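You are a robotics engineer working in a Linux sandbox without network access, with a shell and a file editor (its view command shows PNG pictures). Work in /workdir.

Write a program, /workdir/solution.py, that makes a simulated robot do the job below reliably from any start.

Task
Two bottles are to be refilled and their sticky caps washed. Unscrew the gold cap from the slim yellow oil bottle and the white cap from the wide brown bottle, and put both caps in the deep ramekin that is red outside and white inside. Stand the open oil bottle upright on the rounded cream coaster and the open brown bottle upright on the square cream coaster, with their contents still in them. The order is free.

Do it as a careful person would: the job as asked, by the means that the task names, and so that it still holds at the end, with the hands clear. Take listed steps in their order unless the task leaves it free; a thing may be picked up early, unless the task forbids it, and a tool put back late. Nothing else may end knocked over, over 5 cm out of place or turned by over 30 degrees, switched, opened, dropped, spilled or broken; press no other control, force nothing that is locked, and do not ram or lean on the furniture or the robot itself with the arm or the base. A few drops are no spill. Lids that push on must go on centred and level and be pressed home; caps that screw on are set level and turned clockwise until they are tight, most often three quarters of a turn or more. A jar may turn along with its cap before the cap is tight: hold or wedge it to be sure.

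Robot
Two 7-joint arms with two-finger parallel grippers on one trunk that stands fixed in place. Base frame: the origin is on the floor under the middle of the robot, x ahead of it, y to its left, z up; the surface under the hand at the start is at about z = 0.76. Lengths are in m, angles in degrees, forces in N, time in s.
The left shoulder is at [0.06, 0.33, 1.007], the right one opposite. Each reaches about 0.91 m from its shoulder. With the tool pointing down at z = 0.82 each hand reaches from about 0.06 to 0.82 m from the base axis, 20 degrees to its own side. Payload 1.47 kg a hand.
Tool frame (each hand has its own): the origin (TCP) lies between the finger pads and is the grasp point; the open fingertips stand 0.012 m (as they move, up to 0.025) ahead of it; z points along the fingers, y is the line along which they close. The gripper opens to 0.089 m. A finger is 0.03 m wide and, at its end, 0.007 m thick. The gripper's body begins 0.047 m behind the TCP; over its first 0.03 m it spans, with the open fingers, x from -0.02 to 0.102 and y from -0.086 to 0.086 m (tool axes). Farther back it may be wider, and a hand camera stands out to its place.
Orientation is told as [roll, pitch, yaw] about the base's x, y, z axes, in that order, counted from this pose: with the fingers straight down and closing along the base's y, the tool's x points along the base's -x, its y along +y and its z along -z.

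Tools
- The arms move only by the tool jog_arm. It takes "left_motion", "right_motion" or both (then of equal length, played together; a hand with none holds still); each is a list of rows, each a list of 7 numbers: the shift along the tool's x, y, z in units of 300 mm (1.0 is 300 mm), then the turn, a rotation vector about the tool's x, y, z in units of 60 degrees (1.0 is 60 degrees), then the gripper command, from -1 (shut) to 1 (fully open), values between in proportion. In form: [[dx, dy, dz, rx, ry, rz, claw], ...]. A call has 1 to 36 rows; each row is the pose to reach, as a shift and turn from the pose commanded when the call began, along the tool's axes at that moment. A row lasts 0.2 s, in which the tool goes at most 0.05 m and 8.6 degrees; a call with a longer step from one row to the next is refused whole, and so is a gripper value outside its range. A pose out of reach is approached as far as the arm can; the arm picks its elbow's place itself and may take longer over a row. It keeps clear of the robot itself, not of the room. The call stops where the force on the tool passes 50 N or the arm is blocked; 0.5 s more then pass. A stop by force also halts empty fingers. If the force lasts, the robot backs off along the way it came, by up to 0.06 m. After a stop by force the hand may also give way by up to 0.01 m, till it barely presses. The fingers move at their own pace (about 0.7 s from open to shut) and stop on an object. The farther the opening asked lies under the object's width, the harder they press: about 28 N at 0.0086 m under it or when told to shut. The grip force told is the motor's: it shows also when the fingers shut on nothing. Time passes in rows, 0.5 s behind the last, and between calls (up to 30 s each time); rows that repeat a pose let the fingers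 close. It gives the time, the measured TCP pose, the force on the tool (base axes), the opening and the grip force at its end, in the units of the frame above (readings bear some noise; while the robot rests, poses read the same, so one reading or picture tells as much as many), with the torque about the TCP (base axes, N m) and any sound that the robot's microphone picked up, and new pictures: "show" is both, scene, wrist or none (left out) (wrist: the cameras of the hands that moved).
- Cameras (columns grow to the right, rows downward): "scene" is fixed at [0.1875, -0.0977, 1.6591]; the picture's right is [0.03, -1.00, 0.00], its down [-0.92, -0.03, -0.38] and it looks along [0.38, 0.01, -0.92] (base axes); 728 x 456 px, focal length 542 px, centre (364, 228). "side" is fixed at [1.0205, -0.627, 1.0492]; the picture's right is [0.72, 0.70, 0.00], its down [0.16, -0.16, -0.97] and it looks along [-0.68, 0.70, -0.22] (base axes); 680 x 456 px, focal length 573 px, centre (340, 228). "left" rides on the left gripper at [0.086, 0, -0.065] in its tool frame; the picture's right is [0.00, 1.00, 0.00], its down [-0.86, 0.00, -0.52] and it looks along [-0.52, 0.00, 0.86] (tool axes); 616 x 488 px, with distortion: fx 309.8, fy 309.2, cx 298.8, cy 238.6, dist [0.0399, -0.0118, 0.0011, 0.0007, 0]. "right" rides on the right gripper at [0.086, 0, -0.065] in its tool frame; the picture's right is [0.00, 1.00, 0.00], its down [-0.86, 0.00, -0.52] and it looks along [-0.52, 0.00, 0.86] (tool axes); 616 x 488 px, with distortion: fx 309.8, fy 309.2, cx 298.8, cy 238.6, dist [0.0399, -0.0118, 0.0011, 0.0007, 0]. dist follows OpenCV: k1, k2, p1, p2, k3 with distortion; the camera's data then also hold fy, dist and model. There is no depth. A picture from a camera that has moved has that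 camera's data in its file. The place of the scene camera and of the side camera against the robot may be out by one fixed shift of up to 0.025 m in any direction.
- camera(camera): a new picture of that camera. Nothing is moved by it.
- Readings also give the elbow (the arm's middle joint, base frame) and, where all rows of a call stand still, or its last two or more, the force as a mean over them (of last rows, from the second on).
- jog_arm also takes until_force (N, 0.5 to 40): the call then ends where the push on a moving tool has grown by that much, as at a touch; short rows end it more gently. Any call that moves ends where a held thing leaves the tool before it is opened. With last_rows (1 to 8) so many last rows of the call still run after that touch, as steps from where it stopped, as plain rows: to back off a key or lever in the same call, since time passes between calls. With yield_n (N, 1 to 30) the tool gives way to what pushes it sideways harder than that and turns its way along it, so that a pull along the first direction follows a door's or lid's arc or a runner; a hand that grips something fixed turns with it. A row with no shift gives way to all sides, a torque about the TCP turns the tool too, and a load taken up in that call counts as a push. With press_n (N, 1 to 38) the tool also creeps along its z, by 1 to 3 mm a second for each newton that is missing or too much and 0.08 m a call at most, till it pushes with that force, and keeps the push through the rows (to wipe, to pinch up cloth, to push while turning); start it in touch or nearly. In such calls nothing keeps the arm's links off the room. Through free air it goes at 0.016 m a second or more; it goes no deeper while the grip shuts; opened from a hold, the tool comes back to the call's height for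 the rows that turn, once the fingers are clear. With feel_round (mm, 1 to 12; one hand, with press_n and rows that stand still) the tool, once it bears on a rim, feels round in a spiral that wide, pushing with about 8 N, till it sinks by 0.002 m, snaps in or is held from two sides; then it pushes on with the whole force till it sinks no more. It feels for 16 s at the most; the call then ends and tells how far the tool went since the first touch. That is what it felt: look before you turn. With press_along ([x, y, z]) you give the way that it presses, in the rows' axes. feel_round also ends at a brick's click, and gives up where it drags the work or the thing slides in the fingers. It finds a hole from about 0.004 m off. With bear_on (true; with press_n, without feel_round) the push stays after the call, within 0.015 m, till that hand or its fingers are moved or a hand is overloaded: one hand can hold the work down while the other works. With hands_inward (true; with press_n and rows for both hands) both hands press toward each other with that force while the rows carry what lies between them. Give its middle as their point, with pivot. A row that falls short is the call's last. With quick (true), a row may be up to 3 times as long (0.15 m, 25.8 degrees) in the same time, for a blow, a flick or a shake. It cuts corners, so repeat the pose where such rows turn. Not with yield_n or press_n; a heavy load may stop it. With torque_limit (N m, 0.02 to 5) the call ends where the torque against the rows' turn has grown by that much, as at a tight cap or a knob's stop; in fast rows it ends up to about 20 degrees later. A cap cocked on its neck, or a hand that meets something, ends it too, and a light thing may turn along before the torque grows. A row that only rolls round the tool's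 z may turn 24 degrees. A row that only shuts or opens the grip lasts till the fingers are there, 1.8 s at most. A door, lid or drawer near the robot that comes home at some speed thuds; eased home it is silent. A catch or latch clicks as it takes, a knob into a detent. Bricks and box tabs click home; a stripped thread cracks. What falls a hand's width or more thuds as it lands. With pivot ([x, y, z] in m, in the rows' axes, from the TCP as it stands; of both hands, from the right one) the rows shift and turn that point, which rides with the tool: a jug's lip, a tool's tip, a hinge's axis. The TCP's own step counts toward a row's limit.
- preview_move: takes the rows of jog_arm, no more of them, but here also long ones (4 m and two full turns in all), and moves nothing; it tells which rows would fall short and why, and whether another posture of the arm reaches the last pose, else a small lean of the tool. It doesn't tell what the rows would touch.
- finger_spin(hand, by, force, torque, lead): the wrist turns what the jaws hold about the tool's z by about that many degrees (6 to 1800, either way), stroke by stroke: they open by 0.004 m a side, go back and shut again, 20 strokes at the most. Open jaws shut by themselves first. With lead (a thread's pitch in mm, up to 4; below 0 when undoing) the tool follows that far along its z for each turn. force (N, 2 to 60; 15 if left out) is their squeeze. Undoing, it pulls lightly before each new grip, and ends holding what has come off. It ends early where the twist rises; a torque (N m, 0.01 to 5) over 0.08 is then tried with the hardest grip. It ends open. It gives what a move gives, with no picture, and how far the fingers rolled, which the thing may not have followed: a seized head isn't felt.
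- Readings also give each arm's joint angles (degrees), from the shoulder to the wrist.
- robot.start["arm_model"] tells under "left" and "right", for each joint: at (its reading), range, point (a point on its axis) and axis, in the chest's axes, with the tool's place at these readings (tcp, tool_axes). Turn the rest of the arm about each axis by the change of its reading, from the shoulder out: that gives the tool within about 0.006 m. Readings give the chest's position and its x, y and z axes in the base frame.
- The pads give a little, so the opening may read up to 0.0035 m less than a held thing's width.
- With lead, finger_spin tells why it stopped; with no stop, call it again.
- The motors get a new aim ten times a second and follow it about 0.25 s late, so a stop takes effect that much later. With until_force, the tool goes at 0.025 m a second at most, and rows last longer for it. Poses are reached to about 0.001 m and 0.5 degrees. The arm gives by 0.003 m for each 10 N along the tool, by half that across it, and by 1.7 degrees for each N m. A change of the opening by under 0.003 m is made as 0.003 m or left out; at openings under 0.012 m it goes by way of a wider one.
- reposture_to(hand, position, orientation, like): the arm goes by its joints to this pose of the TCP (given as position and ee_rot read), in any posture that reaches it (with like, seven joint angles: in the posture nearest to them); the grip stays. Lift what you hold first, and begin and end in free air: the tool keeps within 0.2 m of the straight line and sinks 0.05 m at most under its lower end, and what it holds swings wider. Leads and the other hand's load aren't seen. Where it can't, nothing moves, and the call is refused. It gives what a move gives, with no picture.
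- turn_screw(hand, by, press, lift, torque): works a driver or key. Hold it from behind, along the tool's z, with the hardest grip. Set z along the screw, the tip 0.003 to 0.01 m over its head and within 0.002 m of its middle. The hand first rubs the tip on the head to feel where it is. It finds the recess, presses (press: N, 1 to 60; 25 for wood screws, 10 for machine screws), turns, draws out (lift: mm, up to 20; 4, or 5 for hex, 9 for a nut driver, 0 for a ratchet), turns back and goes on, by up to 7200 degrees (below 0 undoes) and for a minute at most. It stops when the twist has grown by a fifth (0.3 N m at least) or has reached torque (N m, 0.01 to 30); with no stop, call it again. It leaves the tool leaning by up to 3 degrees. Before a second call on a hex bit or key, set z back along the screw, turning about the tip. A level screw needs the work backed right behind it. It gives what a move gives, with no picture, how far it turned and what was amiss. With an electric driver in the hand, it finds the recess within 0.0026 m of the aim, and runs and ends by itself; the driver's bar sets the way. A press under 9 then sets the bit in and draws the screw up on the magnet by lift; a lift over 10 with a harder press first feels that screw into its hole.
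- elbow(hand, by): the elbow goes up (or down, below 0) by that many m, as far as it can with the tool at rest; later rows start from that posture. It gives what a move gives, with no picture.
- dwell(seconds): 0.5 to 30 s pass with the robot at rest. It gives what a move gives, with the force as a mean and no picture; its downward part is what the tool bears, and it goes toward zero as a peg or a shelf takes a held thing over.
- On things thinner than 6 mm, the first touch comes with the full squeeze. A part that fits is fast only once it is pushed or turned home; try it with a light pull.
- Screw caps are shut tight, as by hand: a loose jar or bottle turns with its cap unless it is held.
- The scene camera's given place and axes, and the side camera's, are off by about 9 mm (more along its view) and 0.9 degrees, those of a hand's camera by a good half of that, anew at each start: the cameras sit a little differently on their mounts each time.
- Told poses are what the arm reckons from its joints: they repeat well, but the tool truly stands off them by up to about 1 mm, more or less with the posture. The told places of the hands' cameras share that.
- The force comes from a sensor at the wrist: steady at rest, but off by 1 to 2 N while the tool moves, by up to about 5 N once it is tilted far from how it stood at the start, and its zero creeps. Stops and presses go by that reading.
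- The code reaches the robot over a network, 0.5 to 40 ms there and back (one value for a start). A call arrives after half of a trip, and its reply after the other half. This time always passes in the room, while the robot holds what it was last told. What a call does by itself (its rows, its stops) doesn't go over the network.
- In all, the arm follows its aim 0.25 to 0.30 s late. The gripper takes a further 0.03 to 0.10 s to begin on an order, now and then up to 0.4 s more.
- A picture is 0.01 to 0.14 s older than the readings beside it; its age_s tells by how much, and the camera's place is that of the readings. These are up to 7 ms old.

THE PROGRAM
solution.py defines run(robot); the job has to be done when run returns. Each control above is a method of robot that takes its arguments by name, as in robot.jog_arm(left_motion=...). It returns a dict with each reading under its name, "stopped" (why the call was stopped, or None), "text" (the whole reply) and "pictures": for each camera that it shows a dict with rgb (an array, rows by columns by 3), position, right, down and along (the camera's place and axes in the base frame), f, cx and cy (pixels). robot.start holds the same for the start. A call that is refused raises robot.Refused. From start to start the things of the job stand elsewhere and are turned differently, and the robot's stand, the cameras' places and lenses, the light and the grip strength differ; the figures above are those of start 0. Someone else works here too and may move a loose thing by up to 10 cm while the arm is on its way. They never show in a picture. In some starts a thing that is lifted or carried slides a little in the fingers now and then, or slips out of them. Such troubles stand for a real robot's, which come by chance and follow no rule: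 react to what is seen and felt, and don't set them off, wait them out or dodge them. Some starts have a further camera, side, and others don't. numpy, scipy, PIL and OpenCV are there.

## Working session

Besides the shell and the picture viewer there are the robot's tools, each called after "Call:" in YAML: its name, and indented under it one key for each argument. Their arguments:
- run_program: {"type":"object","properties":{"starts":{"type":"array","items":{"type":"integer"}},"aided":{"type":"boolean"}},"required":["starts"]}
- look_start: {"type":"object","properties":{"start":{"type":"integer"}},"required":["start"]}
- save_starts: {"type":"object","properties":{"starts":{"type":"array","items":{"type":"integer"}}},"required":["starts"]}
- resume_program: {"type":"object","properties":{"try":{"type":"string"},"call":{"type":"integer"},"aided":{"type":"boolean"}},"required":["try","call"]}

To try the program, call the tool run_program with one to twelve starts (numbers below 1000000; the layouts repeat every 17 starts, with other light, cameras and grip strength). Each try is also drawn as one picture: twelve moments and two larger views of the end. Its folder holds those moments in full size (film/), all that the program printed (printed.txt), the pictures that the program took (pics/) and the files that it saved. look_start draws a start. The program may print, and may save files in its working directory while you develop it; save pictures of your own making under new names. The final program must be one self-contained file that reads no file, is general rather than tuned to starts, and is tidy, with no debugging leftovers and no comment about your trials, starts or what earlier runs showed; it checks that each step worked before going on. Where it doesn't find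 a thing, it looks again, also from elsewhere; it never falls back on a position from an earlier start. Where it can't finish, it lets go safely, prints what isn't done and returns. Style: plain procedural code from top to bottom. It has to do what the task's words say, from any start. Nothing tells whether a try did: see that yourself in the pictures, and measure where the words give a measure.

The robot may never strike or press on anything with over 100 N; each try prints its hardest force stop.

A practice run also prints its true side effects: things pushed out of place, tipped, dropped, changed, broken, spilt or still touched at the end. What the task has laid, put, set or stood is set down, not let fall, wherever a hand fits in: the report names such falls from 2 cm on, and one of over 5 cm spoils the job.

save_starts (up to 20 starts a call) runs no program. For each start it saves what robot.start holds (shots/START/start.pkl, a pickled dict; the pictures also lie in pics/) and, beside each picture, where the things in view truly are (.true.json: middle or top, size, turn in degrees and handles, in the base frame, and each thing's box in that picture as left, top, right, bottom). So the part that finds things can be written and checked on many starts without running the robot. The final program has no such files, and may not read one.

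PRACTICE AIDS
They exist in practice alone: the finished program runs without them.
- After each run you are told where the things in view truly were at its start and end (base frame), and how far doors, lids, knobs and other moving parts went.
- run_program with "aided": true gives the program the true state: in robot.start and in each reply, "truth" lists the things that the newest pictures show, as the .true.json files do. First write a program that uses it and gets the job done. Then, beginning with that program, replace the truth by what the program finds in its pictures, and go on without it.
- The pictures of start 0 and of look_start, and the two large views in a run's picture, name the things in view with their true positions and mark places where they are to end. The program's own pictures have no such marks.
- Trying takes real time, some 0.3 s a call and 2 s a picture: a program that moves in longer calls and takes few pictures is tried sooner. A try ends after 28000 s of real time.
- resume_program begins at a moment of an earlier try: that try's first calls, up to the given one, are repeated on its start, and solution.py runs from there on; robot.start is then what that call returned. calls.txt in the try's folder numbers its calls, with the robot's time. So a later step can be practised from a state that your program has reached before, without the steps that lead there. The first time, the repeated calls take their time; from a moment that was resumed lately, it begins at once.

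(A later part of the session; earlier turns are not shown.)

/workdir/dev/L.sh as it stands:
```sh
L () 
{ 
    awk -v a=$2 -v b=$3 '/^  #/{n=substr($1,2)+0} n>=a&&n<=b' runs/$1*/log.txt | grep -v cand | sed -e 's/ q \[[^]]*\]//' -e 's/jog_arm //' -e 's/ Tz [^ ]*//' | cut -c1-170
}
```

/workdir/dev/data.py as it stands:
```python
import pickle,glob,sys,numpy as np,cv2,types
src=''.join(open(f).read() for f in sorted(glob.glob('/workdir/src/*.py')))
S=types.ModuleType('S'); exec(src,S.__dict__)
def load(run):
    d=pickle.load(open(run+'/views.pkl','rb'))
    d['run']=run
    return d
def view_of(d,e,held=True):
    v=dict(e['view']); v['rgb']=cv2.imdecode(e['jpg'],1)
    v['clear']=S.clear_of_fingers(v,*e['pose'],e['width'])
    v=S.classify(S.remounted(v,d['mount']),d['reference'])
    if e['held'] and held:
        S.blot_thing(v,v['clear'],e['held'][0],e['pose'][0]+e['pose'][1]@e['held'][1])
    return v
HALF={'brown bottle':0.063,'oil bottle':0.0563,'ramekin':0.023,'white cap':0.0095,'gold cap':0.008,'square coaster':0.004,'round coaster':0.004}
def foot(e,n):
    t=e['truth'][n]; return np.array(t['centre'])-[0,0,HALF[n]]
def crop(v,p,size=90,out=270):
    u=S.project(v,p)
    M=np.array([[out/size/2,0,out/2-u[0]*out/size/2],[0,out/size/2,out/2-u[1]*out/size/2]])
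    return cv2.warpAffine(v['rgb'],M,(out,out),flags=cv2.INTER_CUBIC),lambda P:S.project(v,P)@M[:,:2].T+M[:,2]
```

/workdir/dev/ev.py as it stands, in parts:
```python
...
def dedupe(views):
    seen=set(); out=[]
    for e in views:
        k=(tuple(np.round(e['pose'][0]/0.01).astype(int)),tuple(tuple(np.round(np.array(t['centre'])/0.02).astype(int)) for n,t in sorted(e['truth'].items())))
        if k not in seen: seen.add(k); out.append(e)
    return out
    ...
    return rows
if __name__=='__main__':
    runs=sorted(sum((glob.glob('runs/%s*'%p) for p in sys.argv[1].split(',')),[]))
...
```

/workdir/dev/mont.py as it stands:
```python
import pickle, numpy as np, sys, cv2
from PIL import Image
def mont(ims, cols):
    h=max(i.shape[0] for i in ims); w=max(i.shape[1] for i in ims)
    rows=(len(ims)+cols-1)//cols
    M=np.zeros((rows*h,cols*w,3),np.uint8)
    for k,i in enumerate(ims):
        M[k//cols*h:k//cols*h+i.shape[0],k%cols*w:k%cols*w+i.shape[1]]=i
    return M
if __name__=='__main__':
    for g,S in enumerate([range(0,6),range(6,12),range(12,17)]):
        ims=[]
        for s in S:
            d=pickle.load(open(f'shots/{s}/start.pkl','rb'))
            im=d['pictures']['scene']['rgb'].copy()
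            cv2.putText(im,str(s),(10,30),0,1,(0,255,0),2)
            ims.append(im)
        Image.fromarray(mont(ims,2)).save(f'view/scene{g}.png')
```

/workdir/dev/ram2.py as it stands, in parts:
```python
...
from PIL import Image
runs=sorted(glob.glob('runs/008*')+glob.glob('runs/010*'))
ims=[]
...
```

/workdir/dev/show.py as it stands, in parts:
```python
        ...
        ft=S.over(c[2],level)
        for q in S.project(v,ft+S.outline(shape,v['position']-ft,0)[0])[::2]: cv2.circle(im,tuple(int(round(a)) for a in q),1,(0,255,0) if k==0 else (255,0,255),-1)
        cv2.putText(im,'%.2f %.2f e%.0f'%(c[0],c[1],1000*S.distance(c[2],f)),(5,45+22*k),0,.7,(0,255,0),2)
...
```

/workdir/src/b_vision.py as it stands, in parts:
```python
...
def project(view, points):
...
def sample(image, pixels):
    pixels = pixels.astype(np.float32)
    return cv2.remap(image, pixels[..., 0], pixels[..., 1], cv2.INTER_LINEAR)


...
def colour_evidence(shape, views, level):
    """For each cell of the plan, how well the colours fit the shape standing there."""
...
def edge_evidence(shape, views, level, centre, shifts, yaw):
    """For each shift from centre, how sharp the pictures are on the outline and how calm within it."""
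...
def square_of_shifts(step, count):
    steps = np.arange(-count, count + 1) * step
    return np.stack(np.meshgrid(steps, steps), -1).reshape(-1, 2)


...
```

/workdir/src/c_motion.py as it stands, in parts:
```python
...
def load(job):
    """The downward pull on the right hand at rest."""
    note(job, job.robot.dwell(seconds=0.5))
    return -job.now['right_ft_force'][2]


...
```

```bash
cd /workdir && . dev/L.sh; L 008_start0 55 59; echo; L 010_start11 142 146; echo; L 010_start10 189 194; echo; L 010_start10 338 343; echo; L 010_start4 190 204; python3 dev/brief.py 010_start10 010_start4 | sed 's/ no:ramek#[0-9]*//g' | cut -c1-700
```

```text
  #55 t=119.0 right [0.4702, -0.268, 0.906] [0.3, -0.2, 109.4] w 0.0444 27.9 F [0.3, -0.1, 0.0]   
  #56 t=121.5 right [0.4699, -0.2684, 0.907] [0.2, -0.4, -170.3] w 0.0444 27.1 F [-1.4, -2.4, 0.2]   
  #57 t=122.5 right [0.4706, -0.2689, 0.9117] [-0.3, -0.2, -170.3] w 0.0444 6.7 F [0.8, -1.5, -0.2]   
  #58 t=123.5 dwell right [0.4702, -0.2685, 0.9118] [-0.2, -0.1, -170.3] w 0.0444 27.6 F [1.8, -2.2, -0.2]   
  #59 t=124.6 right [0.4702, -0.2686, 0.9133] [0.0, -0.2, -170.3] w 0.0444 26.9 F [0.6, -1.5, -1.4] {'until_force': 4} STOP stopped in row 3 (right hand): the force on th

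  #142 t=265.0 right [0.4806, -0.2588, 0.8913] [-0.2, 0.0, 40.1] w 0.0236 28.0 F [-0.1, 1.0, 0.3]   
  #143 t=267.8 right [0.4805, -0.2592, 0.8922] [-0.2, -0.2, 120.0] w 0.0236 27.8 F [-0.2, 0.9, 0.1]   
  #144 t=268.7 right [0.4811, -0.2603, 0.8972] [-0.2, -0.2, 119.9] w 0.0236 1.1 F [0.5, 0.7, -0.3]   
  #145 t=269.8 dwell right [0.4812, -0.2601, 0.8972] [-0.2, -0.2, 119.9] w 0.0236 27.6 F [0.5, -0.4, 0.4]   
  #146 t=270.8 right [0.4804, -0.2598, 0.8972] [-0.2, -0.2, 119.9] w 0.0236 27.5 F [0.3, -0.4, 0.0] {'until_force': 4} STOP stopped in row 2 (right hand): the force on th

  #189 t=332.3 right [0.6604, -0.3006, 1.067] [0.2, 30.9, 165.1] w 0.0231 28.3 F [-0.3, -0.5, 0.2]   
      TRUTH gold cap [0.434, -0.299, 1.05] -> [0.67, -0.303, 1.051] tilt 31
  #190 camera right
  #191 t=334.8 right [0.7006, -0.0809, 1.0673] [-0.2, 20.1, -165.3] w 0.0231 27.6 F [-0.2, -0.5, -0.4]   
      TRUTH gold cap [0.67, -0.303, 1.051] -> [0.707, -0.079, 1.05] tilt 20
  #192 camera right
  #193 t=336.7 right [0.5813, 0.0799, 1.0681] [0.0, 24.9, -130.3] w 0.0 19.9 F [-0.2, -0.1, -0.1]  STOP stopped in row 5 (right hand): the held thing left the tool; the c
      TRUTH gold cap [0.707, -0.079, 1.05] -> [0.494, -0.012, 0.769] tilt 180
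  #194 t=338.3 right [0.5798, 0.0814, 1.0671] [0.0, 24.9, -129.8] w 0.0 19.5 F [-0.5, -0.5, -0.2]   

  #338 t=520.3 right [0.7005, -0.0806, 1.0681] [0.2, 20.1, -165.2] w 0.0227 28.1 F [0.4, -0.8, 0.4]   
      TRUTH gold cap [0.668, -0.302, 1.05] -> [0.705, -0.079, 1.049] tilt 161
  #339 camera right
  #340 t=521.9 right [0.5806, 0.0792, 1.0686] [0.1, 25.2, -130.1] w 0.0227 27.5 F [-0.3, -0.9, 0.8]   
      TRUTH gold cap [0.705, -0.079, 1.049] -> [0.585, 0.085, 1.05] tilt 155
  #341 camera right
  #342 t=523.1 right [0.5023, 0.0543, 1.0674] [1.6, 20.9, -107.9] w 0.0 20.1 F [-0.3, -0.4, 0.1]  STOP stopped in row 4 (right hand): the held thing left the tool; the co
      TRUTH gold cap [0.585, 0.085, 1.05] -> [0.571, 0.117, 0.768] tilt 178
  #343 t=524.5 right [0.3996, 0.0194, 1.0679] [0.3, 15.1, -80.0] w 0.0 20.4 F [-0.2, -0.2, 0.0]   
      TRUTH gold cap [0.571, 0.117, 0.768] -> [0.571, 0.117, 0.768] tilt 180

  #190 t=337.9 right [0.6334, -0.1694, 0.9419] [0.1, 17.9, -164.5] w 0.0461 0.1 F [-0.2, 0.0, 0.0]   
  #191 camera right
    find oil bottle 1 True [0.6581, -0.1624] err [0.1 0.6]
  #192 t=341.5 right [0.653, -0.164, 0.88] [0.1, 17.9, -164.5] w 0.0461 0.0 F [-0.3, -0.1, 0.3] {'until_force': 4}  
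  #193 t=343.1 right [0.6529, -0.1639, 0.8802] [0.1, 18.0, -164.6] w 0.0188 27.9 F [-0.3, -0.5, 0.9]   
< pick_up True
> carry_to_coaster
> carry_to [0.6594, -0.1578]
    route [0.658, -0.1627] ([0.6587, -0.1602], 0.008) [0.6594, -0.1578]
  #194 t=344.4 right [0.6527, -0.1639, 0.8996] [0.1, 17.9, -164.5] w 0.0176 28.1 F [-0.4, -0.2, -1.4]   
      TRUTH oil bottle [0.658, -0.163, 0.817] -> [0.659, -0.163, 0.835] tilt 0
  #195 t=345.1 right [0.6539, -0.161, 0.9005] [0.1, 17.9, -164.5] w 0.0176 28.3 F [-0.6, 0.0, -1.4]   
      TRUTH oil bottle [0.659, -0.163, 0.835] -> [0.66, -0.16, 0.836] tilt 0
  #196 t=345.9 right [0.6543, -0.1586, 0.8993] [0.1, 17.9, -164.0] w 0.0176 27.4 F [-0.4, -0.3, -1.2]   
      TRUTH oil bottle [0.66, -0.16, 0.836] -> [0.66, -0.157, 0.835] tilt 0
< carry_to True
  #197 camera right
    find round coaster 1 True [0.7407, -0.1344] err [0.7 0.6]
> carry_to [0.7407, -0.1344]
    route [0.6592, -0.1574] ([0.7, -0.1459], 0.008) [0.7407, -0.1344]
  #198 t=348.2 right [0.6543, -0.1587, 0.8995] [0.1, 17.9, -164.0] w 0.0176 27.4 F [-0.6, -0.3, -1.2]   
  #199 t=349.4 right [0.6949, -0.1477, 0.8991] [0.1, 17.9, -164.0] w 0.0176 27.9 F [-0.4, -0.1, -1.2]   
      TRUTH oil bottle [0.66, -0.157, 0.835] -> [0.701, -0.146, 0.834] tilt 0
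  #200 t=350.6 right [0.7353, -0.1358, 0.8993] [0.1, 17.9, -164.0] w 0.0176 27.9 F [-0.5, -0.3, -1.2]   
      TRUTH oil bottle [0.701, -0.146, 0.834] -> [0.742, -0.134, 0.834] tilt 0
< carry_to True
  #201 camera right
    find round coaster 1 False [0.7407, -0.1344] 
< carry_to_coaster True
> set_down
  #202 t=353.7 right [0.7355, -0.1355, 0.8897] [0.1, 17.9, -164.0] w 0.0176 27.3 F [-0.3, 0.0, 0.4] {'until_force': 2.5} STOP stopped in row 9 (right hand): the force on 
      TRUTH oil bottle [0.742, -0.134, 0.834] -> [0.742, -0.134, 0.825] tilt 0
  #203 t=355.0 right [0.7355, -0.1355, 0.8897] [0.1, 17.9, -164.0] w 0.0293 0.0 F [-0.6, -0.2, -0.1]   
  #204 t=356.4 right [0.7102, -0.1432, 0.9678] [0.1, 17.9, -164.0] w 0.0293 0.1 F [-0.6, 0.0, -0.1]   
< set_down None
< move_bottle None
> locate oil bottle
== runs/010_start10 move_b#18 no:squar#30 steady#35 unscre#41 put_in#78 
   #86 MOVED white cap [0.606, -0.164, 0.787] -> [0.606, -0.164, 0.777] tilt 0
 move_b#117 no:round#129 steady#134 unscre#140 put_in#177 [roomiest_roll -30#177] 
   #193 STOP stopped in row 5 (right hand): the held thing left the tool; the commanded pose is now the measured one {'heard': 'thud'}
 [lies_in_ramekin False#229] no:gold#231 no:gold#233 no:gold#235 PICKCAP#249 [roomiest_roll -30#249] put_in#254 
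   #342 STOP stopped in row 4 (right hand): the held thing left the tool; the commanded pose is now the measured one {'heard': 'thud'}
 [lies_in_ramekin False#376] PICKCAP#378 put_in#383 let_go#499 set_as#499 no:squar#520 no:round#520 [lies_in_ramekin False#572] [left_undone (the gold cap is not in the ramekin)#572] [lies_in_ramekin False#598] PICKCAP#600 [roomiest_roll 90#600] put_in#605 let_go#721 set_as#721 no:squar#742 no:round#742 [lies_in_ramekin False#794] [left_undone (the gold cap is not in the ramekin)#794] [lies_in_ramekin False#820] PICKCAP#822 [roomiest_roll 90#822] ERR:gold#825(-0.4,4.) put_in#827 let_go#943 set_as#943 no:squar#964 no:round#964 [lies_in_ramekin False#1016] [left_undone (the gold cap is not in the ramekin)#1016]
== runs/010_start4 move_b#18 ERR:squar#26(13.2,-7.5) no:squar#30 steady#36 unscre#42 put_in#79 
   #87 MOVED white cap [0.619, -0.006, 0.786] -> [0.619, -0.007, 0.777] tilt 0
 move_b#104 steady#116 unscre#122 put_in#159 move_b#188 no:round#201 no:squar#220 no:round#220
```

```bash
cd /workdir && for s in 10 6; do echo == $s; tail -c 900 runs/010_start$s/printed.txt; done; . dev/L.sh; grep -n "MOVED white" runs/010_start9/log.txt; python3 dev/brief.py 010_start9 010_start7 010_start5 | sed 's/ no:ramek#[0-9]*//g' | cut -c1-900
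```

```text
== 10
Trouble: the ramekin does not stay in one place
Trouble: the ramekin does not stay in one place
Trouble: the ramekin does not stay in one place
Not done: the gold cap is not in the ramekin
== 6
Trouble: the ramekin does not stay in one place
Trouble: the ramekin does not stay in one place
Trouble: the gold cap cannot be found on the table
238:      MOVED white cap [0.664, -0.056, 0.798] -> [0.665, -0.057, 0.778] tilt 0
== runs/010_start9 move_b#18 no:squar#30 steady#36 ERR:ramek#40(63.5,-73.9) [steady False#40] steady#47 ERR:ramek#51(-4.4,-1.4) [steady False#51] steady#58 unscre#64 put_in#101 
   #109 MOVED white cap [0.664, -0.056, 0.798] -> [0.665, -0.057, 0.778] tilt 0
 move_b#140 steady#152 unscre#158 put_in#195 let_go#310 set_as#310 no:squar#331 [lies_in_ramekin False#369] [left_undone (the oil bottle is not on the round coaster, the gold cap is not i#369] [lies_in_ramekin False#395] no:gold#397 no:gold#399 PICKCAP#401 [roomiest_roll 30#401] put_in#406 move_b#450 no:round#462 ERR:oil#467(7.5,3.4) move_b#467 no:round#481 no:squar#500 no:round#500
== runs/010_start7 move_b#18 steady#30 unscre#36 put_in#73 [roomiest_roll 30#73] 
   #81 MOVED white cap [0.779, -0.107, 0.793] -> [0.782, -0.105, 0.777] tilt 0
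 move_b#98 no:brown#100 no:brown#104 no:squar#118 move_b#125 no:round#137 no:oil#142 ERR:oil#144(1.9,4.4) steady#144 unscre#150 put_in#187 no:squar#242 no:round#242 ERR:ramek#264(2.3,3.8)
== runs/010_start5 move_b#18 steady#30 unscre#36 put_in#73 
   #81 MOVED white cap [0.614, -0.226, 0.787] -> [0.614, -0.226, 0.777] tilt 0
 move_b#112 no:squar#124 move_b#131 no:round#143 steady#148 ERR:oil#152(-0.1,-4.3) unscre#154 put_in#191 [roomiest_roll -60#191] [roomiest_roll -60#215] [roomiest_roll -60#239] [roomiest_roll -60#263] [roomiest_roll -60#287] let_go#311 set_as#311 no:squar#332 no:round#332 [lies_in_ramekin False#370] [left_undone (the gold cap is not in the ramekin)#370] [lies_in_ramekin False#382] no:gold#384 no:gold#386 PICKCAP#388 [roomiest_roll 120#388] put_in#393 [roomiest_roll -60#393] let_go#395 set_as#395
```

```bash
cd /workdir && . dev/L.sh; L 010_start9 94 110 | grep -v '^[<>]'; echo; L 010_start7 98 125 | grep -v '^<\|route\|TRUTH'; 
```

```text
  #94 t=194.7 dwell right [0.698, -0.2413, 0.918] [-0.1, 0.0, -157.2] w 0.0445 28.0 F [0.3, 0.1, -0.1]   
  #95 t=196.6 right [0.6979, -0.2415, 0.9379] [-0.1, 0.0, -157.2] w 0.0445 27.7 F [0.2, -0.1, -0.3] {'until_force': 4}  
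      TRUTH white cap [0.698, -0.242, 0.897] -> [0.698, -0.243, 0.917] tilt 0
  #96 t=197.4 right [0.6971, -0.2407, 0.9601] [-0.1, -0.1, -157.2] w 0.0445 28.0 F [0.3, 0.0, -0.5]   
      TRUTH white cap [0.698, -0.243, 0.917] -> [0.697, -0.242, 0.939] tilt 0
  #97 t=201.1 right [0.6748, -0.3698, 0.9904] [0.0, 0.0, 79.7] w 0.0445 27.9 F [0.4, 0.1, -0.2]   
      TRUTH white cap [0.697, -0.242, 0.939] -> [0.675, -0.37, 0.975] tilt 0
  #98 t=202.5 left [0.6963, -0.2411, 0.8213] [-0.3, -60.3, -16.6] w 0.0888 0.0 F [1.6, 1.0, -0.3]   
  #99 t=205.0 left [0.6755, -0.2352, 0.9593] [-0.2, -60.2, -16.7] w 0.0888 0.0 F [1.9, 1.4, -0.8]   
  #100 t=206.7 left [0.5865, -0.1538, 1.0896] [-0.3, -60.4, -16.6] w 0.0888 0.1 F [1.6, 1.4, -0.3]   
  #101 t=208.9 reposture_to left [0.3293, 0.4206, 1.1202] [0.0, -0.2, 24.9] w 0.0888 0.1 F [0.1, 0.1, -0.1]   
  #102 t=213.0 right [0.633, -0.066, 0.9506] [0.0, -0.2, -155.3] w 0.0439 27.0 F [0.7, -0.1, -0.1]   
      TRUTH white cap [0.675, -0.371, 0.974] -> [0.633, -0.067, 0.94] tilt 0
  #103 t=213.9 right [0.6323, -0.0654, 0.9197] [0.0, -0.2, -155.4] w 0.0439 26.5 F [0.4, -0.3, -0.7]   
      TRUTH white cap [0.633, -0.067, 0.94] -> [0.633, -0.067, 0.909] tilt 0
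  #104 camera right
    find ramekin 1 True [0.6629, -0.0546] err [ 0.9 -1.6]
  #105 t=216.0 right [0.6631, -0.0547, 0.8532] [0.0, -0.2, -155.4] w 0.0439 26.7 F [0.3, -0.2, -0.5]   
      TRUTH white cap [0.633, -0.067, 0.909] -> [0.663, -0.056, 0.843] tilt 0
  #106 camera right
    find ramekin 1 False [0.6629, -0.0546] 
  #107 t=217.7 dwell right [0.663, -0.0549, 0.8534] [0.0, -0.2, -155.4] w 0.0439 26.9 F [0.5, 0.0, -0.2]   
  #108 t=221.4 right [0.6634, -0.0548, 0.8082] [0.0, -0.2, -155.4] w 0.0439 27.5 F [0.1, 0.1, -0.2] {'until_force': 3}  
      TRUTH white cap [0.663, -0.056, 0.843] -> [0.664, -0.056, 0.798] tilt 0
  #109 t=222.8 right [0.6634, -0.0546, 0.8086] [0.0, -0.2, -155.4] w 0.0476 0.1 F [0.0, 0.5, 0.5]   
      MOVED white cap [0.664, -0.056, 0.798] -> [0.665, -0.057, 0.778] tilt 0
      TRUTH white cap [0.664, -0.056, 0.798] -> [0.665, -0.057, 0.778] tilt 0
  #110 t=223.9 right [0.6636, -0.055, 0.8151] [-0.1, -0.2, -155.4] w 0.048 0.0 F [0.3, -0.2, -0.2]   

  #98 camera right
    find square coaster 1 True [0.7371, -0.2957] err [0.1 2.3]
> move_bottle brown bottle [0.7371, -0.2957]
> pick_up brown bottle 11
  #99 t=187.9 right [0.6259, -0.2616, 0.956] [0.0, 11.0, -173.0] w 0.066 0.0 F [0.0, -0.3, 0.1]   
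  #100 camera right
    find brown bottle 1 False [0.6408, -0.2598] 
> locate brown bottle
  #101 t=189.3 right [0.6213, -0.2618, 0.9979] [0.2, 15.1, -172.9] w 0.066 0.0 F [0.1, 0.2, 0.1]   
  #102 camera right
    find brown bottle 1 True [0.6411, -0.2595] err [0.1 1.5]
  #103 t=190.9 right [0.6256, -0.261, 0.9554] [-0.1, 10.9, -173.0] w 0.066 0.0 F [0.2, -0.1, 0.0]   
  #104 camera right
    find brown bottle 1 False [0.6411, -0.2595] 
> locate brown bottle
  #105 t=192.3 right [0.6206, -0.2618, 0.9975] [0.1, 15.0, -172.9] w 0.066 0.0 F [0.4, -0.2, -0.1]   
  #106 camera right
    find brown bottle 1 True [0.6408, -0.2598] err [-0.2  1.2]
  #107 t=194.5 right [0.6248, -0.2622, 0.9557] [0.0, 10.9, -173.1] w 0.066 0.1 F [0.2, -0.2, 0.3]   
  #108 camera right
    find brown bottle 1 True [0.6407, -0.2592] err [-0.3  1.8]
  #109 t=198.1 right [0.637, -0.2607, 0.8921] [0.0, 10.8, -173.1] w 0.066 0.1 F [0.0, -0.1, 0.1] {'until_force': 4}  
  #110 t=199.7 right [0.6371, -0.2603, 0.8923] [0.0, 10.9, -173.1] w 0.0387 28.3 F [0.0, -0.2, 0.3]   
> carry_to_coaster
> carry_to [0.6693, -0.2444]
  #111 t=201.0 right [0.6365, -0.261, 0.9118] [0.0, 10.9, -173.1] w 0.0387 27.7 F [0.2, 0.1, -0.5]   
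  #112 t=201.8 right [0.6514, -0.2528, 0.912] [0.0, 10.8, -172.6] w 0.0387 28.0 F [0.3, 0.0, 0.0]   
  #113 t=202.7 right [0.6658, -0.2454, 0.911] [0.0, 10.8, -172.1] w 0.0387 27.7 F [-0.1, 0.0, -0.5]   
  #114 camera right
    find square coaster 1 True [0.7368, -0.2959] err [-0.2  2.1]
> carry_to [0.7368, -0.2959]
  #115 t=204.4 right [0.6651, -0.2455, 0.9123] [0.0, 10.8, -172.1] w 0.0387 28.0 F [0.2, 0.0, -0.3]   
  #116 t=205.4 right [0.6763, -0.2611, 0.9114] [0.0, 10.7, -173.3] w 0.0387 27.6 F [-0.1, 0.2, -0.5]   
  #117 t=206.9 right [0.7336, -0.2966, 0.9112] [0.3, 11.0, -176.8] w 0.0387 27.6 F [-0.1, 0.4, -0.4]   
  #118 camera right
    find square coaster 1 False [0.7368, -0.2959] 
> set_down
  #119 t=209.4 right [0.7335, -0.2975, 0.9] [0.3, 11.0, -176.9] w 0.0387 28.2 F [0.3, 0.0, 0.3] {'until_force': 2.5} STOP stopped in row 8 (right hand): the force on the 
  #120 t=210.7 right [0.7335, -0.2975, 0.9] [0.3, 11.0, -176.9] w 0.0508 0.1 F [-0.4, 0.1, 0.1]   
  #121 t=211.9 right [0.7196, -0.2981, 0.9677] [0.2, 11.1, -176.9] w 0.0508 0.0 F [0.4, 0.0, -0.4]   
> locate brown bottle
  #122 t=213.4 right [0.7162, -0.297, 0.9973] [-0.3, 15.0, -177.1] w 0.0508 0.0 F [-0.1, 0.1, -0.1]   
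  #123 camera right
    find brown bottle 1 True [0.7379, -0.2971] err [-0.1  1.9]
> open_bottle oil bottle
> locate oil bottle
  #124 t=217.4 right [0.6462, 0.0853, 0.9995] [-0.3, 16.3, -144.7] w 0.0508 0.0 F [0.0, 0.3, 0.3]   
  #125 camera right
    find oil bottle 1 True [0.6625, 0.0975] err [-0.5  1.5]
> plan_station oil bottle
> move_bottle oil bottle [0.457, -0.3488]
> pick_up oil bottle 0
```

```bash
cd /workdir && cat > dev/slide.py <<'E'
"""offsets of carried things in the tool frame; prints changes > 1.8 mm"""
import sys,glob,re,numpy as np
from scipy.spatial.transform import Rotation as R
for pre in sys.argv[1:]:
  for d in sorted(glob.glob('runs/%s*'%pre)):
    out=[]; last={}; cur=None; held=0
    for l in open(d+'/log.txt'):
        m=re.match(r'  #(\d+) t=(\S+) (\w+) (left|right) (\[.*?\]) (\[.*?\]) w (\S+) (\S+) F',l)
        if m:
            if m[4]=='left': cur=None; continue
            cur=int(m[1]),np.array(eval(m[5])),R.from_euler('xyz',eval(m[6]),degrees=True).as_matrix()@np.diag([-1,1,-1]),float(m[7]),float(m[8])
            if cur[4]<0.5: last={}
            continue
        if l.startswith('  #'): cur=None
        m=re.match(r' +TRUTH (.*?) \[.*?\] -> (\[.*?\]) tilt (\S+)',l)
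        if m and cur and cur[4]>0.5:
            o=cur[2].T@(np.array(eval(m[2]))-cur[1])*1000
            if np.linalg.norm(o)>110: continue
            if m[1] in last:
                if np.linalg.norm(o-last[m[1]])>2.6: out.append('#%d %s %s'%(cur[0],m[1][:5],np.round(o-last[m[1]]).astype(int).tolist())); last[m[1]]=o
            else: last[m[1]]=o
    print(d,' '.join(out[:14]))
E
python3 dev/slide.py 008 010
```

```text
runs/008_start0 #176 gold  [0, 0, -4]
runs/008_start1 
runs/008_start2 
runs/008_start3 
runs/010_start10 #24 brown [-1, 1, 3] #24 white [-2, 0, 2] #273 gold  [0, -1, -3] #313 gold  [-3, 0, -1] #442 gold  [-4, 0, 0] #641 gold  [-4, 0, 0] #718 gold  [-3, 0, 0] #863 gold  [-3, 0, -1] #888 gold  [-3, 0, 0]
runs/010_start11 #193 gold  [0, 0, -3] #203 gold  [0, 0, -3] #366 gold  [0, 0, -3] #368 gold  [0, -1, -3] #387 gold  [0, 0, -4] #389 gold  [-1, 0, -8] #413 gold  [0, 1, -3] #423 gold  [-1, -1, -4] #438 gold  [-1, 1, -5] #539 gold  [0, 1, -3] #671 gold  [-2, -1, -2]
runs/010_start4 
runs/010_start5 
runs/010_start6 #160 gold  [1, 0, -2] #183 gold  [-1, 0, -3] #202 gold  [-1, 0, -3] #206 gold  [0, 0, -3] #232 gold  [0, 0, -5] #265 gold  [0, 0, -4] #276 gold  [-1, 0, -2] #381 brown [0, -1, 7] #453 gold  [11, 1, -2] #461 gold  [-1, 0, 3] #495 gold  [-2, -1, 3]
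runs/010_start7 #188 gold  [0, -1, -5]
runs/010_start8 #81 white [0, 1, -6] #111 white [0, -1, -4] #124 white [-1, 0, -3] #145 white [1, 0, -5] #499 gold  [-1, 0, -5] #501 gold  [0, -1, -3] #525 gold  [-1, 1, -2] #531 gold  [0, 0, -3] #541 gold  [1, 0, -3] #731 gold  [0, 0, -4]
runs/010_start9 #97 white [0, -1, -6] #102 white [-1, 1, -5] #191 gold  [-1, -1, 6] #207 gold  [0, 2, -1] #282 gold  [-3, -1, 0]
```

```bash
cd /workdir && python3 - <<'E'
import pickle,numpy as np
rows=pickle.load(open('dev/ev_all.pkl','rb'))
for shape in ('open oil bottle','oil bottle','open brown bottle'):
    T=[(c[0],c[1],e*1000,r) for r in rows if r['shape']==shape for c,e in zip(r['C'],r['err']) if e<0.02 and r['off']<0.1]
    print(shape,[('%s_%s:%d'%(t[3]['run'][5:8],t[3]['run'].split('start')[1],t[3]['n']),round(float(t[0]),2),round(float(t[1]),2),round(t[2]),round(float(t[3]['h']),2)) for t in sorted(T,key=lambda t:-t[2])[:9]])
E
python3 dev/show.py 'oil bottle' 9:467 7:142 7:144 11:120 5:152 9:465; cp view/a.png view/b.png;  python3 dev/show.py 'brown bottle' 7:100 7:108
```

```text
open oil bottle [('010_8:385', 0.62, 0.23, 19, 0.29), ('010_11:563', 0.71, 0.12, 16, 0.09), ('010_6:645', 0.56, 0.23, 15, 0.31), ('010_8:314', 0.51, 0.14, 13, 0.1), ('010_8:320', 0.79, 0.22, 12, 0.1), ('010_9:498', 0.66, 0.24, 11, 0.36), ('010_7:208', 0.69, 0.29, 10, 0.31), ('010_11:535', 0.73, 0.12, 8, 0.09), ('010_9:467', 0.74, 0.24, 8, 0.24)]
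oil bottle [('010_8:90', 0.39, 0.23, 10, 0.31), ('010_7:142', 0.53, 0.22, 8, 0.24), ('010_7:144', 0.7, 0.29, 5, 0.29), ('010_11:96', 0.96, 0.27, 4, 0.29), ('010_7:127', 0.97, 0.29, 4, 0.18), ('008_3:10', 0.93, 0.33, 3, 0.31), ('010_6:10', 0.97, 0.33, 3, 0.31), ('010_11:106', 0.89, 0.31, 3, 0.19), ('010_5:131', 1.01, 0.25, 3, 0.24)]
open brown bottle [('010_7:210', 1.0, 0.32, 3, 0.31), ('010_6:635', 0.9, 0.26, 3, 0.31), ('010_6:515', 0.91, 0.25, 2, 0.31), ('010_6:351', 0.92, 0.33, 2, 0.29), ('010_8:861', 0.9, 0.4, 2, 0.24), ('010_8:379', 0.93, 0.39, 2, 0.24), ('010_8:233', 0.92, 0.38, 2, 0.31), ('010_5:98', 0.91, 0.35, 2, 0.31), ('010_7:123', 0.98, 0.34, 2, 0.24)]Traceback (most recent call last):
  File "/workdir/dev/show.py", line 10, in <module>
    d=D.get(r) or D.setdefault(r,load(r)); e=[e for e in d['views'] if e['n']==int(n)][0]
                                             ~~~~~~~~~~~~~~~~~~~~~~~~~~~~~~~~~~~~~~~~~^^^
IndexError: list index out of range
```

```bash
cd /workdir && python3 dev/show.py 'oil bottle' 9:467 7:142 7:144 8:385 6:645 7:208; cp view/a.png view/b.png;  python3 dev/show.py 'brown bottle' 7:100 7:108
```

```text
(no output)
```

View /workdir/view/b.png

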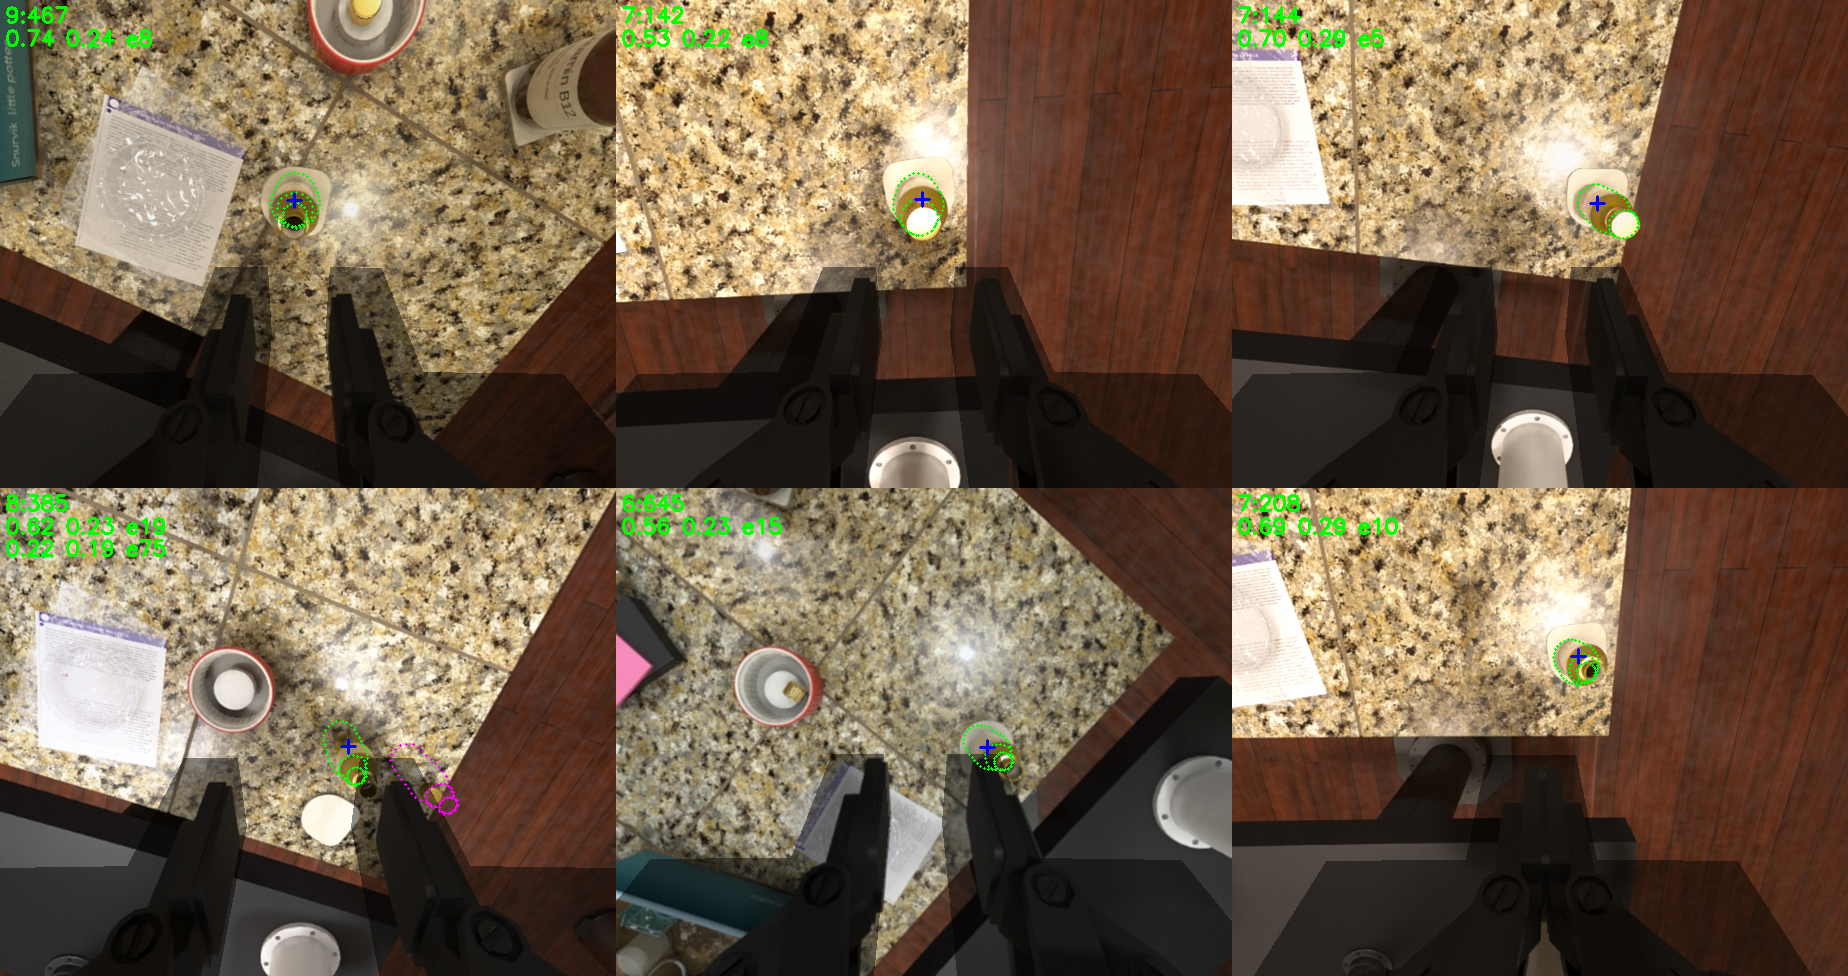

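View /workdir/view/a.png

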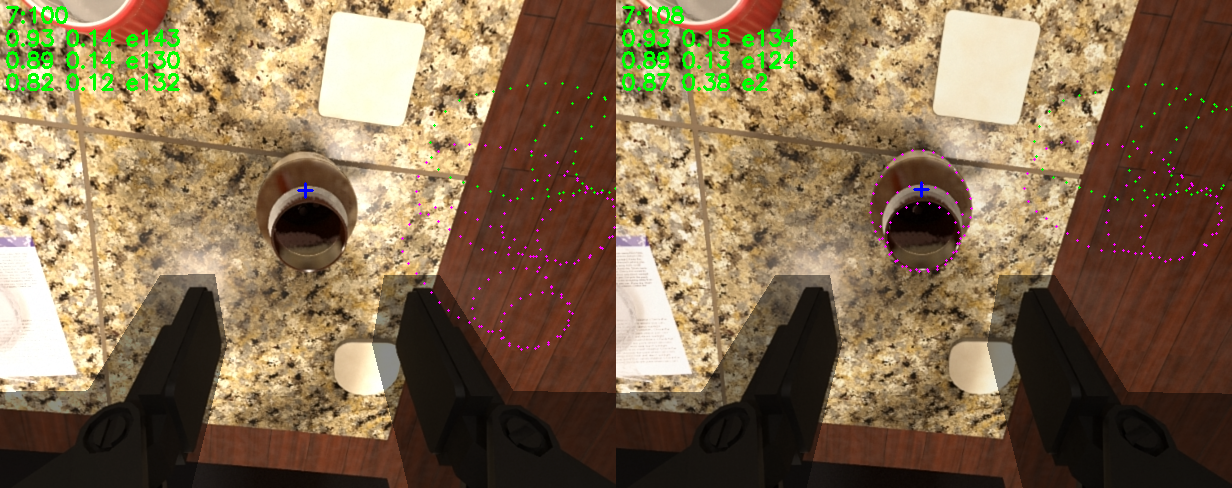

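```bash
cd /workdir && cat > dev/caps1.py <<'E'
import sys; sys.path.insert(0,'dev')
from data import *
from ev import dedupe
from mont import mont
from PIL import Image
ims=[]
for r in sorted(glob.glob('runs/010*')):
    d=load(r); c=[]
    for e in dedupe(d['views']):
        if 'gold cap' not in e['truth'] or (e['held'] and 'gold' in e['held'][0]): continue
        f=foot(e,'gold cap')
        if f[2]>0.766: continue
        v=view_of(d,e); u=S.project(v,f+[0,0,.01])
        if not(30<u[0]<580 and 30<u[1]<450) or S.sample(v['clear'],u[None,None])[0,0]<.5: continue
        size=v['f']*0.04/np.linalg.norm(v['position']-f)
        im,pr=crop(v,f+[0,0,.008],size,110)
        g=np.repeat((v['colours']['gold']*255).astype(np.uint8)[...,None],3,2)
        im2,_=crop(dict(v,rgb=g),f+[0,0,.008],size,110)
        cv2.putText(im2,r[-2:]+':%d'%e['n'],(3,12),0,.4,(0,255,0),1)
        c.append(np.hstack([im,im2]))
    ims+=c[::max(1,len(c)//7)][:7]
Image.fromarray(mont(ims,7)).save('view/a.png')
E
python3 dev/caps1.py
```

```text
(no output)
```

View /workdir/view/a.png

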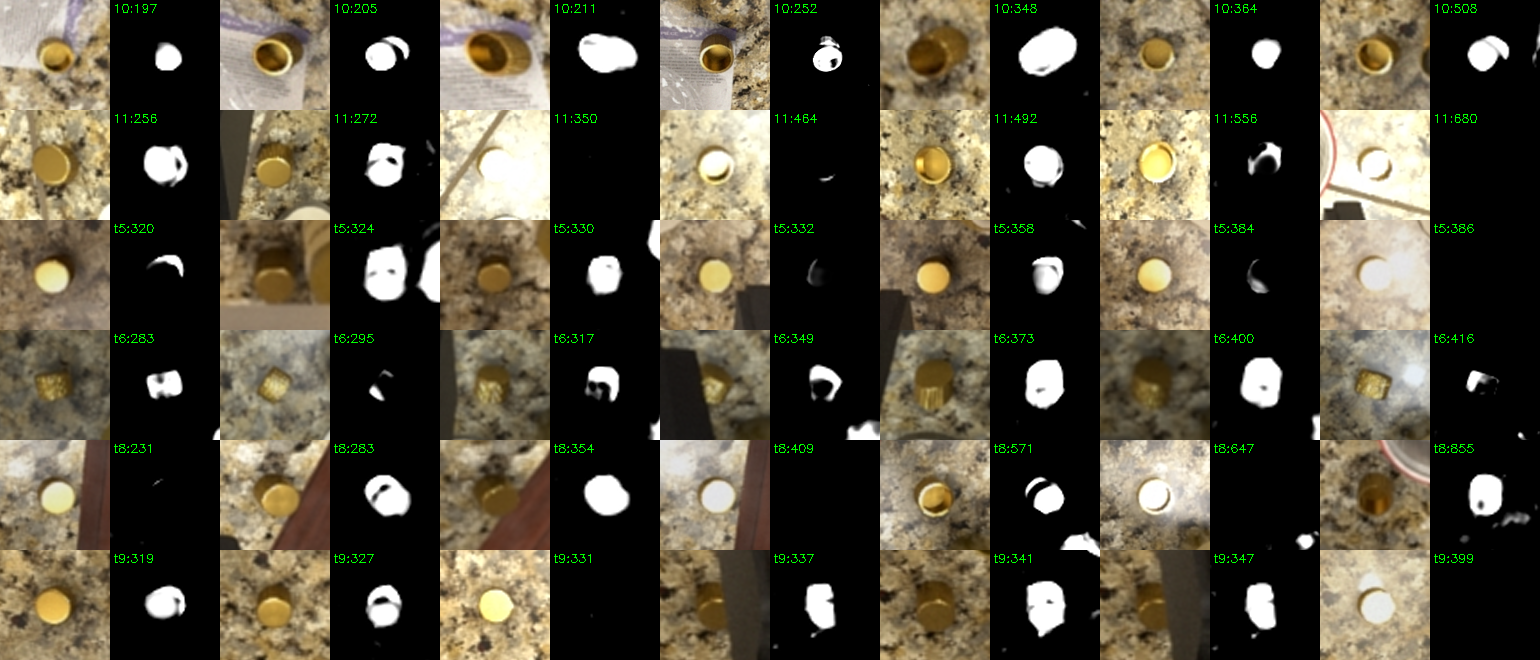

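```bash
cd /workdir && cat > dev/joint.py <<'E'
import sys; sys.path.insert(0,'dev')
from data import *
from ev import dedupe
from multiprocessing import Pool
G=S.square_of_shifts(0.001,16)
def work(r):
    cv2.setNumThreads(1)
    d=load(r); rows=[]
    for e in dedupe(d['views']):
        v=None
        for n in ('oil bottle','brown bottle','ramekin'):
            if n not in e['truth'] or (e['held'] and n in e['held'][0]): continue
            f=foot(e,n)
            if np.linalg.norm(f[:2]-e['pose'][0][:2])>0.14 or e['pose'][0][2]<0.76+0.15: continue
            v=v or view_of(d,e)
            shape=('open ' if n in e['opened'] else '')+n; level=d['table']+0.008*(f[2]>0.765)
            u=S.project(v,f+[0,0,2*HALF[n]])
            if not(30<u[0]<580 and 30<u[1]<450) or S.sample(v['clear'],u[None,None])[0,0]<.5: continue
            a=np.arange(-48,49)*0.002
            S.PLAN=np.stack(np.meshgrid(a,a,indexing='ij'),-1)+f[:2]
            col=S.colour_evidence(shape,[v],level)
            col=S.ndimage.map_coordinates(col,(48+G/0.002).T,order=1)
            edge=S.edge_evidence(shape,[v],level,f[:2],G,0)
            rows.append(dict(run=r,n=e['n'],shape=shape,col=col,edge=edge,h=e['pose'][0][2]-.76))
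    return rows
if __name__=='__main__':
    with Pool(2) as p: rows=sum(p.map(work,sorted(glob.glob('runs/008*')+glob.glob('runs/010*')),1),[])
    pickle.dump(rows,open('dev/joint.pkl','wb'))
    N=np.linalg.norm(G,axis=1)*1000
    for shape in sorted({r['shape'] for r in rows}):
      for lo,hi in((0,.21),(.21,1)):
        R=[r for r in rows if r['shape']==shape and lo<r['h']<=hi]
        if R: print(shape,'h<',hi,len(R),*['  w%s %s'%(w,np.percentile([N[np.argmax(r['edge']+w*r['col'])] for r in R],[50,90,100]).round(1)) for w in(0,.25,.5,1,100)])
E
time python3 dev/joint.py
```

```text
brown bottle h< 0.21 24   w0 [1.  2.  2.2]   w0.25 [1.  2.  2.2]   w0.5 [1.  2.  2.2]   w1 [1.  2.  2.2]   w100 [0. 2. 2.]
brown bottle h< 1 47   w0 [1.  2.1 3. ]   w0.25 [1.  2.1 3. ]   w0.5 [1.  2.1 3. ]   w1 [1. 2. 3.]   w100 [ 2.   5.2 10.2]
oil bottle h< 0.21 29   w0 [1.4 2.2 4.5]   w0.25 [1.4 2.2 4.5]   w0.5 [1.4 2.2 4.5]   w1 [1.4 2.2 2.2]   w100 [ 4.5  8.6 10. ]
oil bottle h< 1 66   w0 [1.4 3.2 4. ]   w0.25 [1.4 3.2 4. ]   w0.5 [ 1.4  3.2 12. ]   w1 [ 2.1 11.  14.6]   w100 [ 3.4 11.7 16.5]
open brown bottle h< 0.21 9   w0 [1.  1.5 2. ]   w0.25 [1.  1.5 2. ]   w0.5 [1. 2. 2.]   w1 [1. 2. 2.]   w100 [2.8 3.2 4.5]
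open brown bottle h< 1 100   w0 [ 1.   2.2 14.6]   w0.25 [ 1.   2.2 14.6]   w0.5 [ 1.   2.2 14.6]   w1 [ 1.   2.2 16.3]   w100 [ 2.   4.6 16.5]
open oil bottle h< 0.21 7   w0 [1.4 1.4 1.4]   w0.25 [1.4 1.4 1.4]   w0.5 [1.4 1.4 1.4]   w1 [1.4 4.4 9. ]   w100 [4.5 6.  6. ]
open oil bottle h< 1 135   w0 [ 1.   2.9 19.2]   w0.25 [ 1.   2.8 20.6]   w0.5 [ 1.   4.7 15.8]   w1 [ 1.   7.3 16.2]   w100 [ 4.5  6.3 17.9]
ramekin h< 0.21 53   w0 [2.2 3.2 4.2]   w0.25 [1.  2.2 4.2]   w0.5 [1.  2.  4.2]   w1 [0.  2.  2.2]   w100 [0. 2. 2.]
ramekin h< 1 276   w0 [ 1.4  2.8 13.9]   w0.25 [ 1.   2.2 13.9]   w0.5 [ 1.   2.  13.9]   w1 [ 1.   2.  13.9]   w100 [ 0.   2.  21.3]
real	0m43.481s
user	1m9.826s
sys	0m12.811s
```

```bash
cd /workdir && LQ(){ awk -v a=$2 -v b=$3 '/^  #/{n=substr($1,2)+0} n>=a&&n<=b' runs/$1*/log.txt | grep -v 'cand\|TRUTH' | sed -e 's/jog_arm //' -e 's/ Tz [^ ]*//' -e 's/ F \[[^]]*\]//' | cut -c1-190; }; declare -f LQ >> dev/L.sh; LQ 010_start5 388 398; cat runs/010_start5/printed.txt; echo; LQ 010_start8 175 182;  LQ 010_start8 215 223; head -3 runs/010_start8/printed.txt
```

```text
  #388 camera right
    find gold cap 1 True [0.3775, -0.1748] err [-0.5  1.2]
< locate [0.3775, -0.1748]
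> pick_up gold cap
> roomiest_roll gold cap [0.3775, -0.1748, 0.7896] 0 0.052
< roomiest_roll 120
  #389 t=627.3 right [0.3776, -0.1757, 0.9496] [-0.1, 0.2, -34.3] w 0.0516 0.1 q [-61, 79, 119, 134, -60, 102, -66]   
  #390 t=628.4 right [0.3778, -0.176, 0.854] [-0.2, 0.2, -34.3] w 0.0516 0.1 q [-64, 84, 105, 142, -73, 95, -66]   
  #391 camera right
    find gold cap 1 True [0.3774, -0.1742] err [-0.6  1.8]
  #392 t=631.9 right [0.3772, -0.1759, 0.7883] [-0.2, 0.2, -34.3] w 0.0516 0.1 q [-65, 86, 94, 145, -83, 89, -65] {'until_force': 4}  
  #393 t=633.5 right [0.3771, -0.1759, 0.7884] [-0.1, 0.2, -33.9] w 0.0235 27.9 q [-65, 86, 94, 145, -83, 89, -66]   
< pick_up True
> put_in_ramekin
> roomiest_roll ramekin [0.6157, -0.2262, 0.8096] 0 0.024
< roomiest_roll -60
  #394 t=635.7 right [0.3766, -0.1736, 0.9504] [-0.1, 0.3, -33.8] w 0.0235 27.9 q [-61, 79, 119, 134, -60, 102, -66]   
  #395 t=638.9 right [0.5062, -0.1911, 0.9501] [-0.1, 0.2, 64.3] w 0.0235 28.5 q [-41, 97, 123, 111, -84, 124, -175]   {'right hand out of reach, approached as far as the arm can': 'row 13 (
> let_go_safely
> set_aside
> carry_to [0.54, -0.2]
    route [0.5062, -0.1912] ([0.5231, -0.1956], 0.008) [0.54, -0.2]
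  #396 t=639.8 right [0.5062, -0.1912, 0.9501] [-0.1, 0.3, 64.3] w 0.0235 28.2 q [-42, 97, 123, 111, -84, 124, -175]   
  #397 t=640.6 right [0.5116, -0.1929, 0.9495] [0.1, 0.4, 63.9] w 0.0235 27.9 q [-35, 104, 130, 110, -91, 133, -175]   {'right hand out of reach, approached as far as the arm can': 'row 1 (r
real time 2519.065511226654 cpu 158.195408699
Trouble: the ramekin does not stay in one place
Trouble: the right hand did not get to [ 0.6  -0.2   0.95]: too far
Giving up: the way of the gold cap is blocked: too far
Not done: the gold cap is not in the ramekin

  #175 t=296.2 right [0.418, -0.2594, 0.9696] [-0.2, 0.3, -169.3] w 0.0356 0.0 q [-113, 32, 131, 135, -25, 68, 22]   
< set_down None
< move_bottle None
> locate oil bottle
  #176 t=297.1 right [0.3989, -0.2628, 0.9994] [0.0, 14.9, -169.1] w 0.0356 0.0 q [-122, 48, 142, 147, -35, 63, 29]   
  #177 camera right
    find oil bottle 1 True [0.4191, -0.2606] err [-0.9 -0.6]
< locate [0.4191, -0.2606]
> plan_station oil bottle
    route [0.4191, -0.2606] ([0.369, -0.2662], 0.008) [0.3189, -0.2719]
< plan_station ([0.4191, -0.2606], (-43.7, [63.6102, -13.5279, -6.2484, 131.9317, -81.396, 12.8264, -93.0808]))
> steady oil bottle -43.7 [63.6102, -13.5279, -6.2484, 131.9317, -81.396, 12.8264, -93.0808]
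  #178 t=301.7 right [0.3962, -0.389, 0.9886] [0.0, 0.0, 79.6] w 0.0356 0.1 q [-146, 33, 143, 137, -20, 71, 108]   
  #179 t=304.0 reposture_to left [0.3399, -0.1423, 1.0897] [0.2, -60.1, -43.9] w 0.0889 0.1 q [60, -13, -3, 132, -81, 12, -93]   
  #180 t=305.8 left [0.4023, -0.2443, 0.9585] [0.1, -60.1, -44.0] w 0.0889 0.0 q [58, 19, 0, 107, -117, 13, -54]   
  #181 camera right
    find ramekin 1 True [0.4469, -0.1117] err [ 0.9 -1.7]
    find oil bottle 1 True [0.4191, -0.2617] err [-0.9 -1.7]
  #182 t=313.7 left [0.4167, -0.2583, 0.8196] [0.1, -60.1, -44.0] w 0.0889 0.0 q [55, 37, 5, 101, -140, 24, -31] {'until_force': 5}  
  #215 t=362.5 right [0.4195, -0.2601, 0.9597] [0.0, -0.3, 176.1] w 0.0235 27.8 q [-120, 27, 136, 136, -19, 65, 32]   
  #216 t=365.7 right [0.3965, -0.3888, 0.9892] [0.2, 0.1, 80.0] w 0.0235 27.9 q [-147, 32, 144, 137, -19, 71, 108]   
  #217 t=367.2 left [0.4166, -0.2583, 0.819] [-0.1, -59.9, -43.6] w 0.0889 0.0 q [55, 37, 5, 101, -139, 24, -32]   
  #218 t=369.8 left [0.402, -0.2444, 0.9592] [-0.1, -59.9, -43.6] w 0.0889 0.2 q [58, 19, 0, 107, -116, 13, -55]   
  #219 t=371.4 left [0.3404, -0.1415, 1.0887] [-0.1, -59.9, -43.5] w 0.0889 0.1 q [58, -13, -1, 132, -79, 11, -93]   
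> let_go_safely
  #221 t=372.2 right [0.3966, -0.3888, 0.9893] [0.2, -0.1, 80.0] w 0.0235 27.7 q [-147, 32, 144, 137, -19, 71, 107]   
  #222 t=374.5 reposture_to left [0.3302, 0.4199, 1.1202] [-0.2, 0.0, 25.1] w 0.0889 0.1 q [7, -38, -16, 123, -9, 93, -161]   
> set_aside
> carry_to [0.4, -0.38]
    route [0.3965, -0.3887] ([0.3983, -0.3844], 0.008) [0.4, -0.38]
  #223 t=375.5 right [0.3966, -0.3889, 0.9893] [0.2, -0.1, 80.0] w 0.0235 28.0 q [-147, 32, 144, 137, -19, 71, 107]   
Trouble: the ramekin does not stay in one place
Trouble: it found no way there; nothing moved
Trouble: the ramekin does not stay in one place
```

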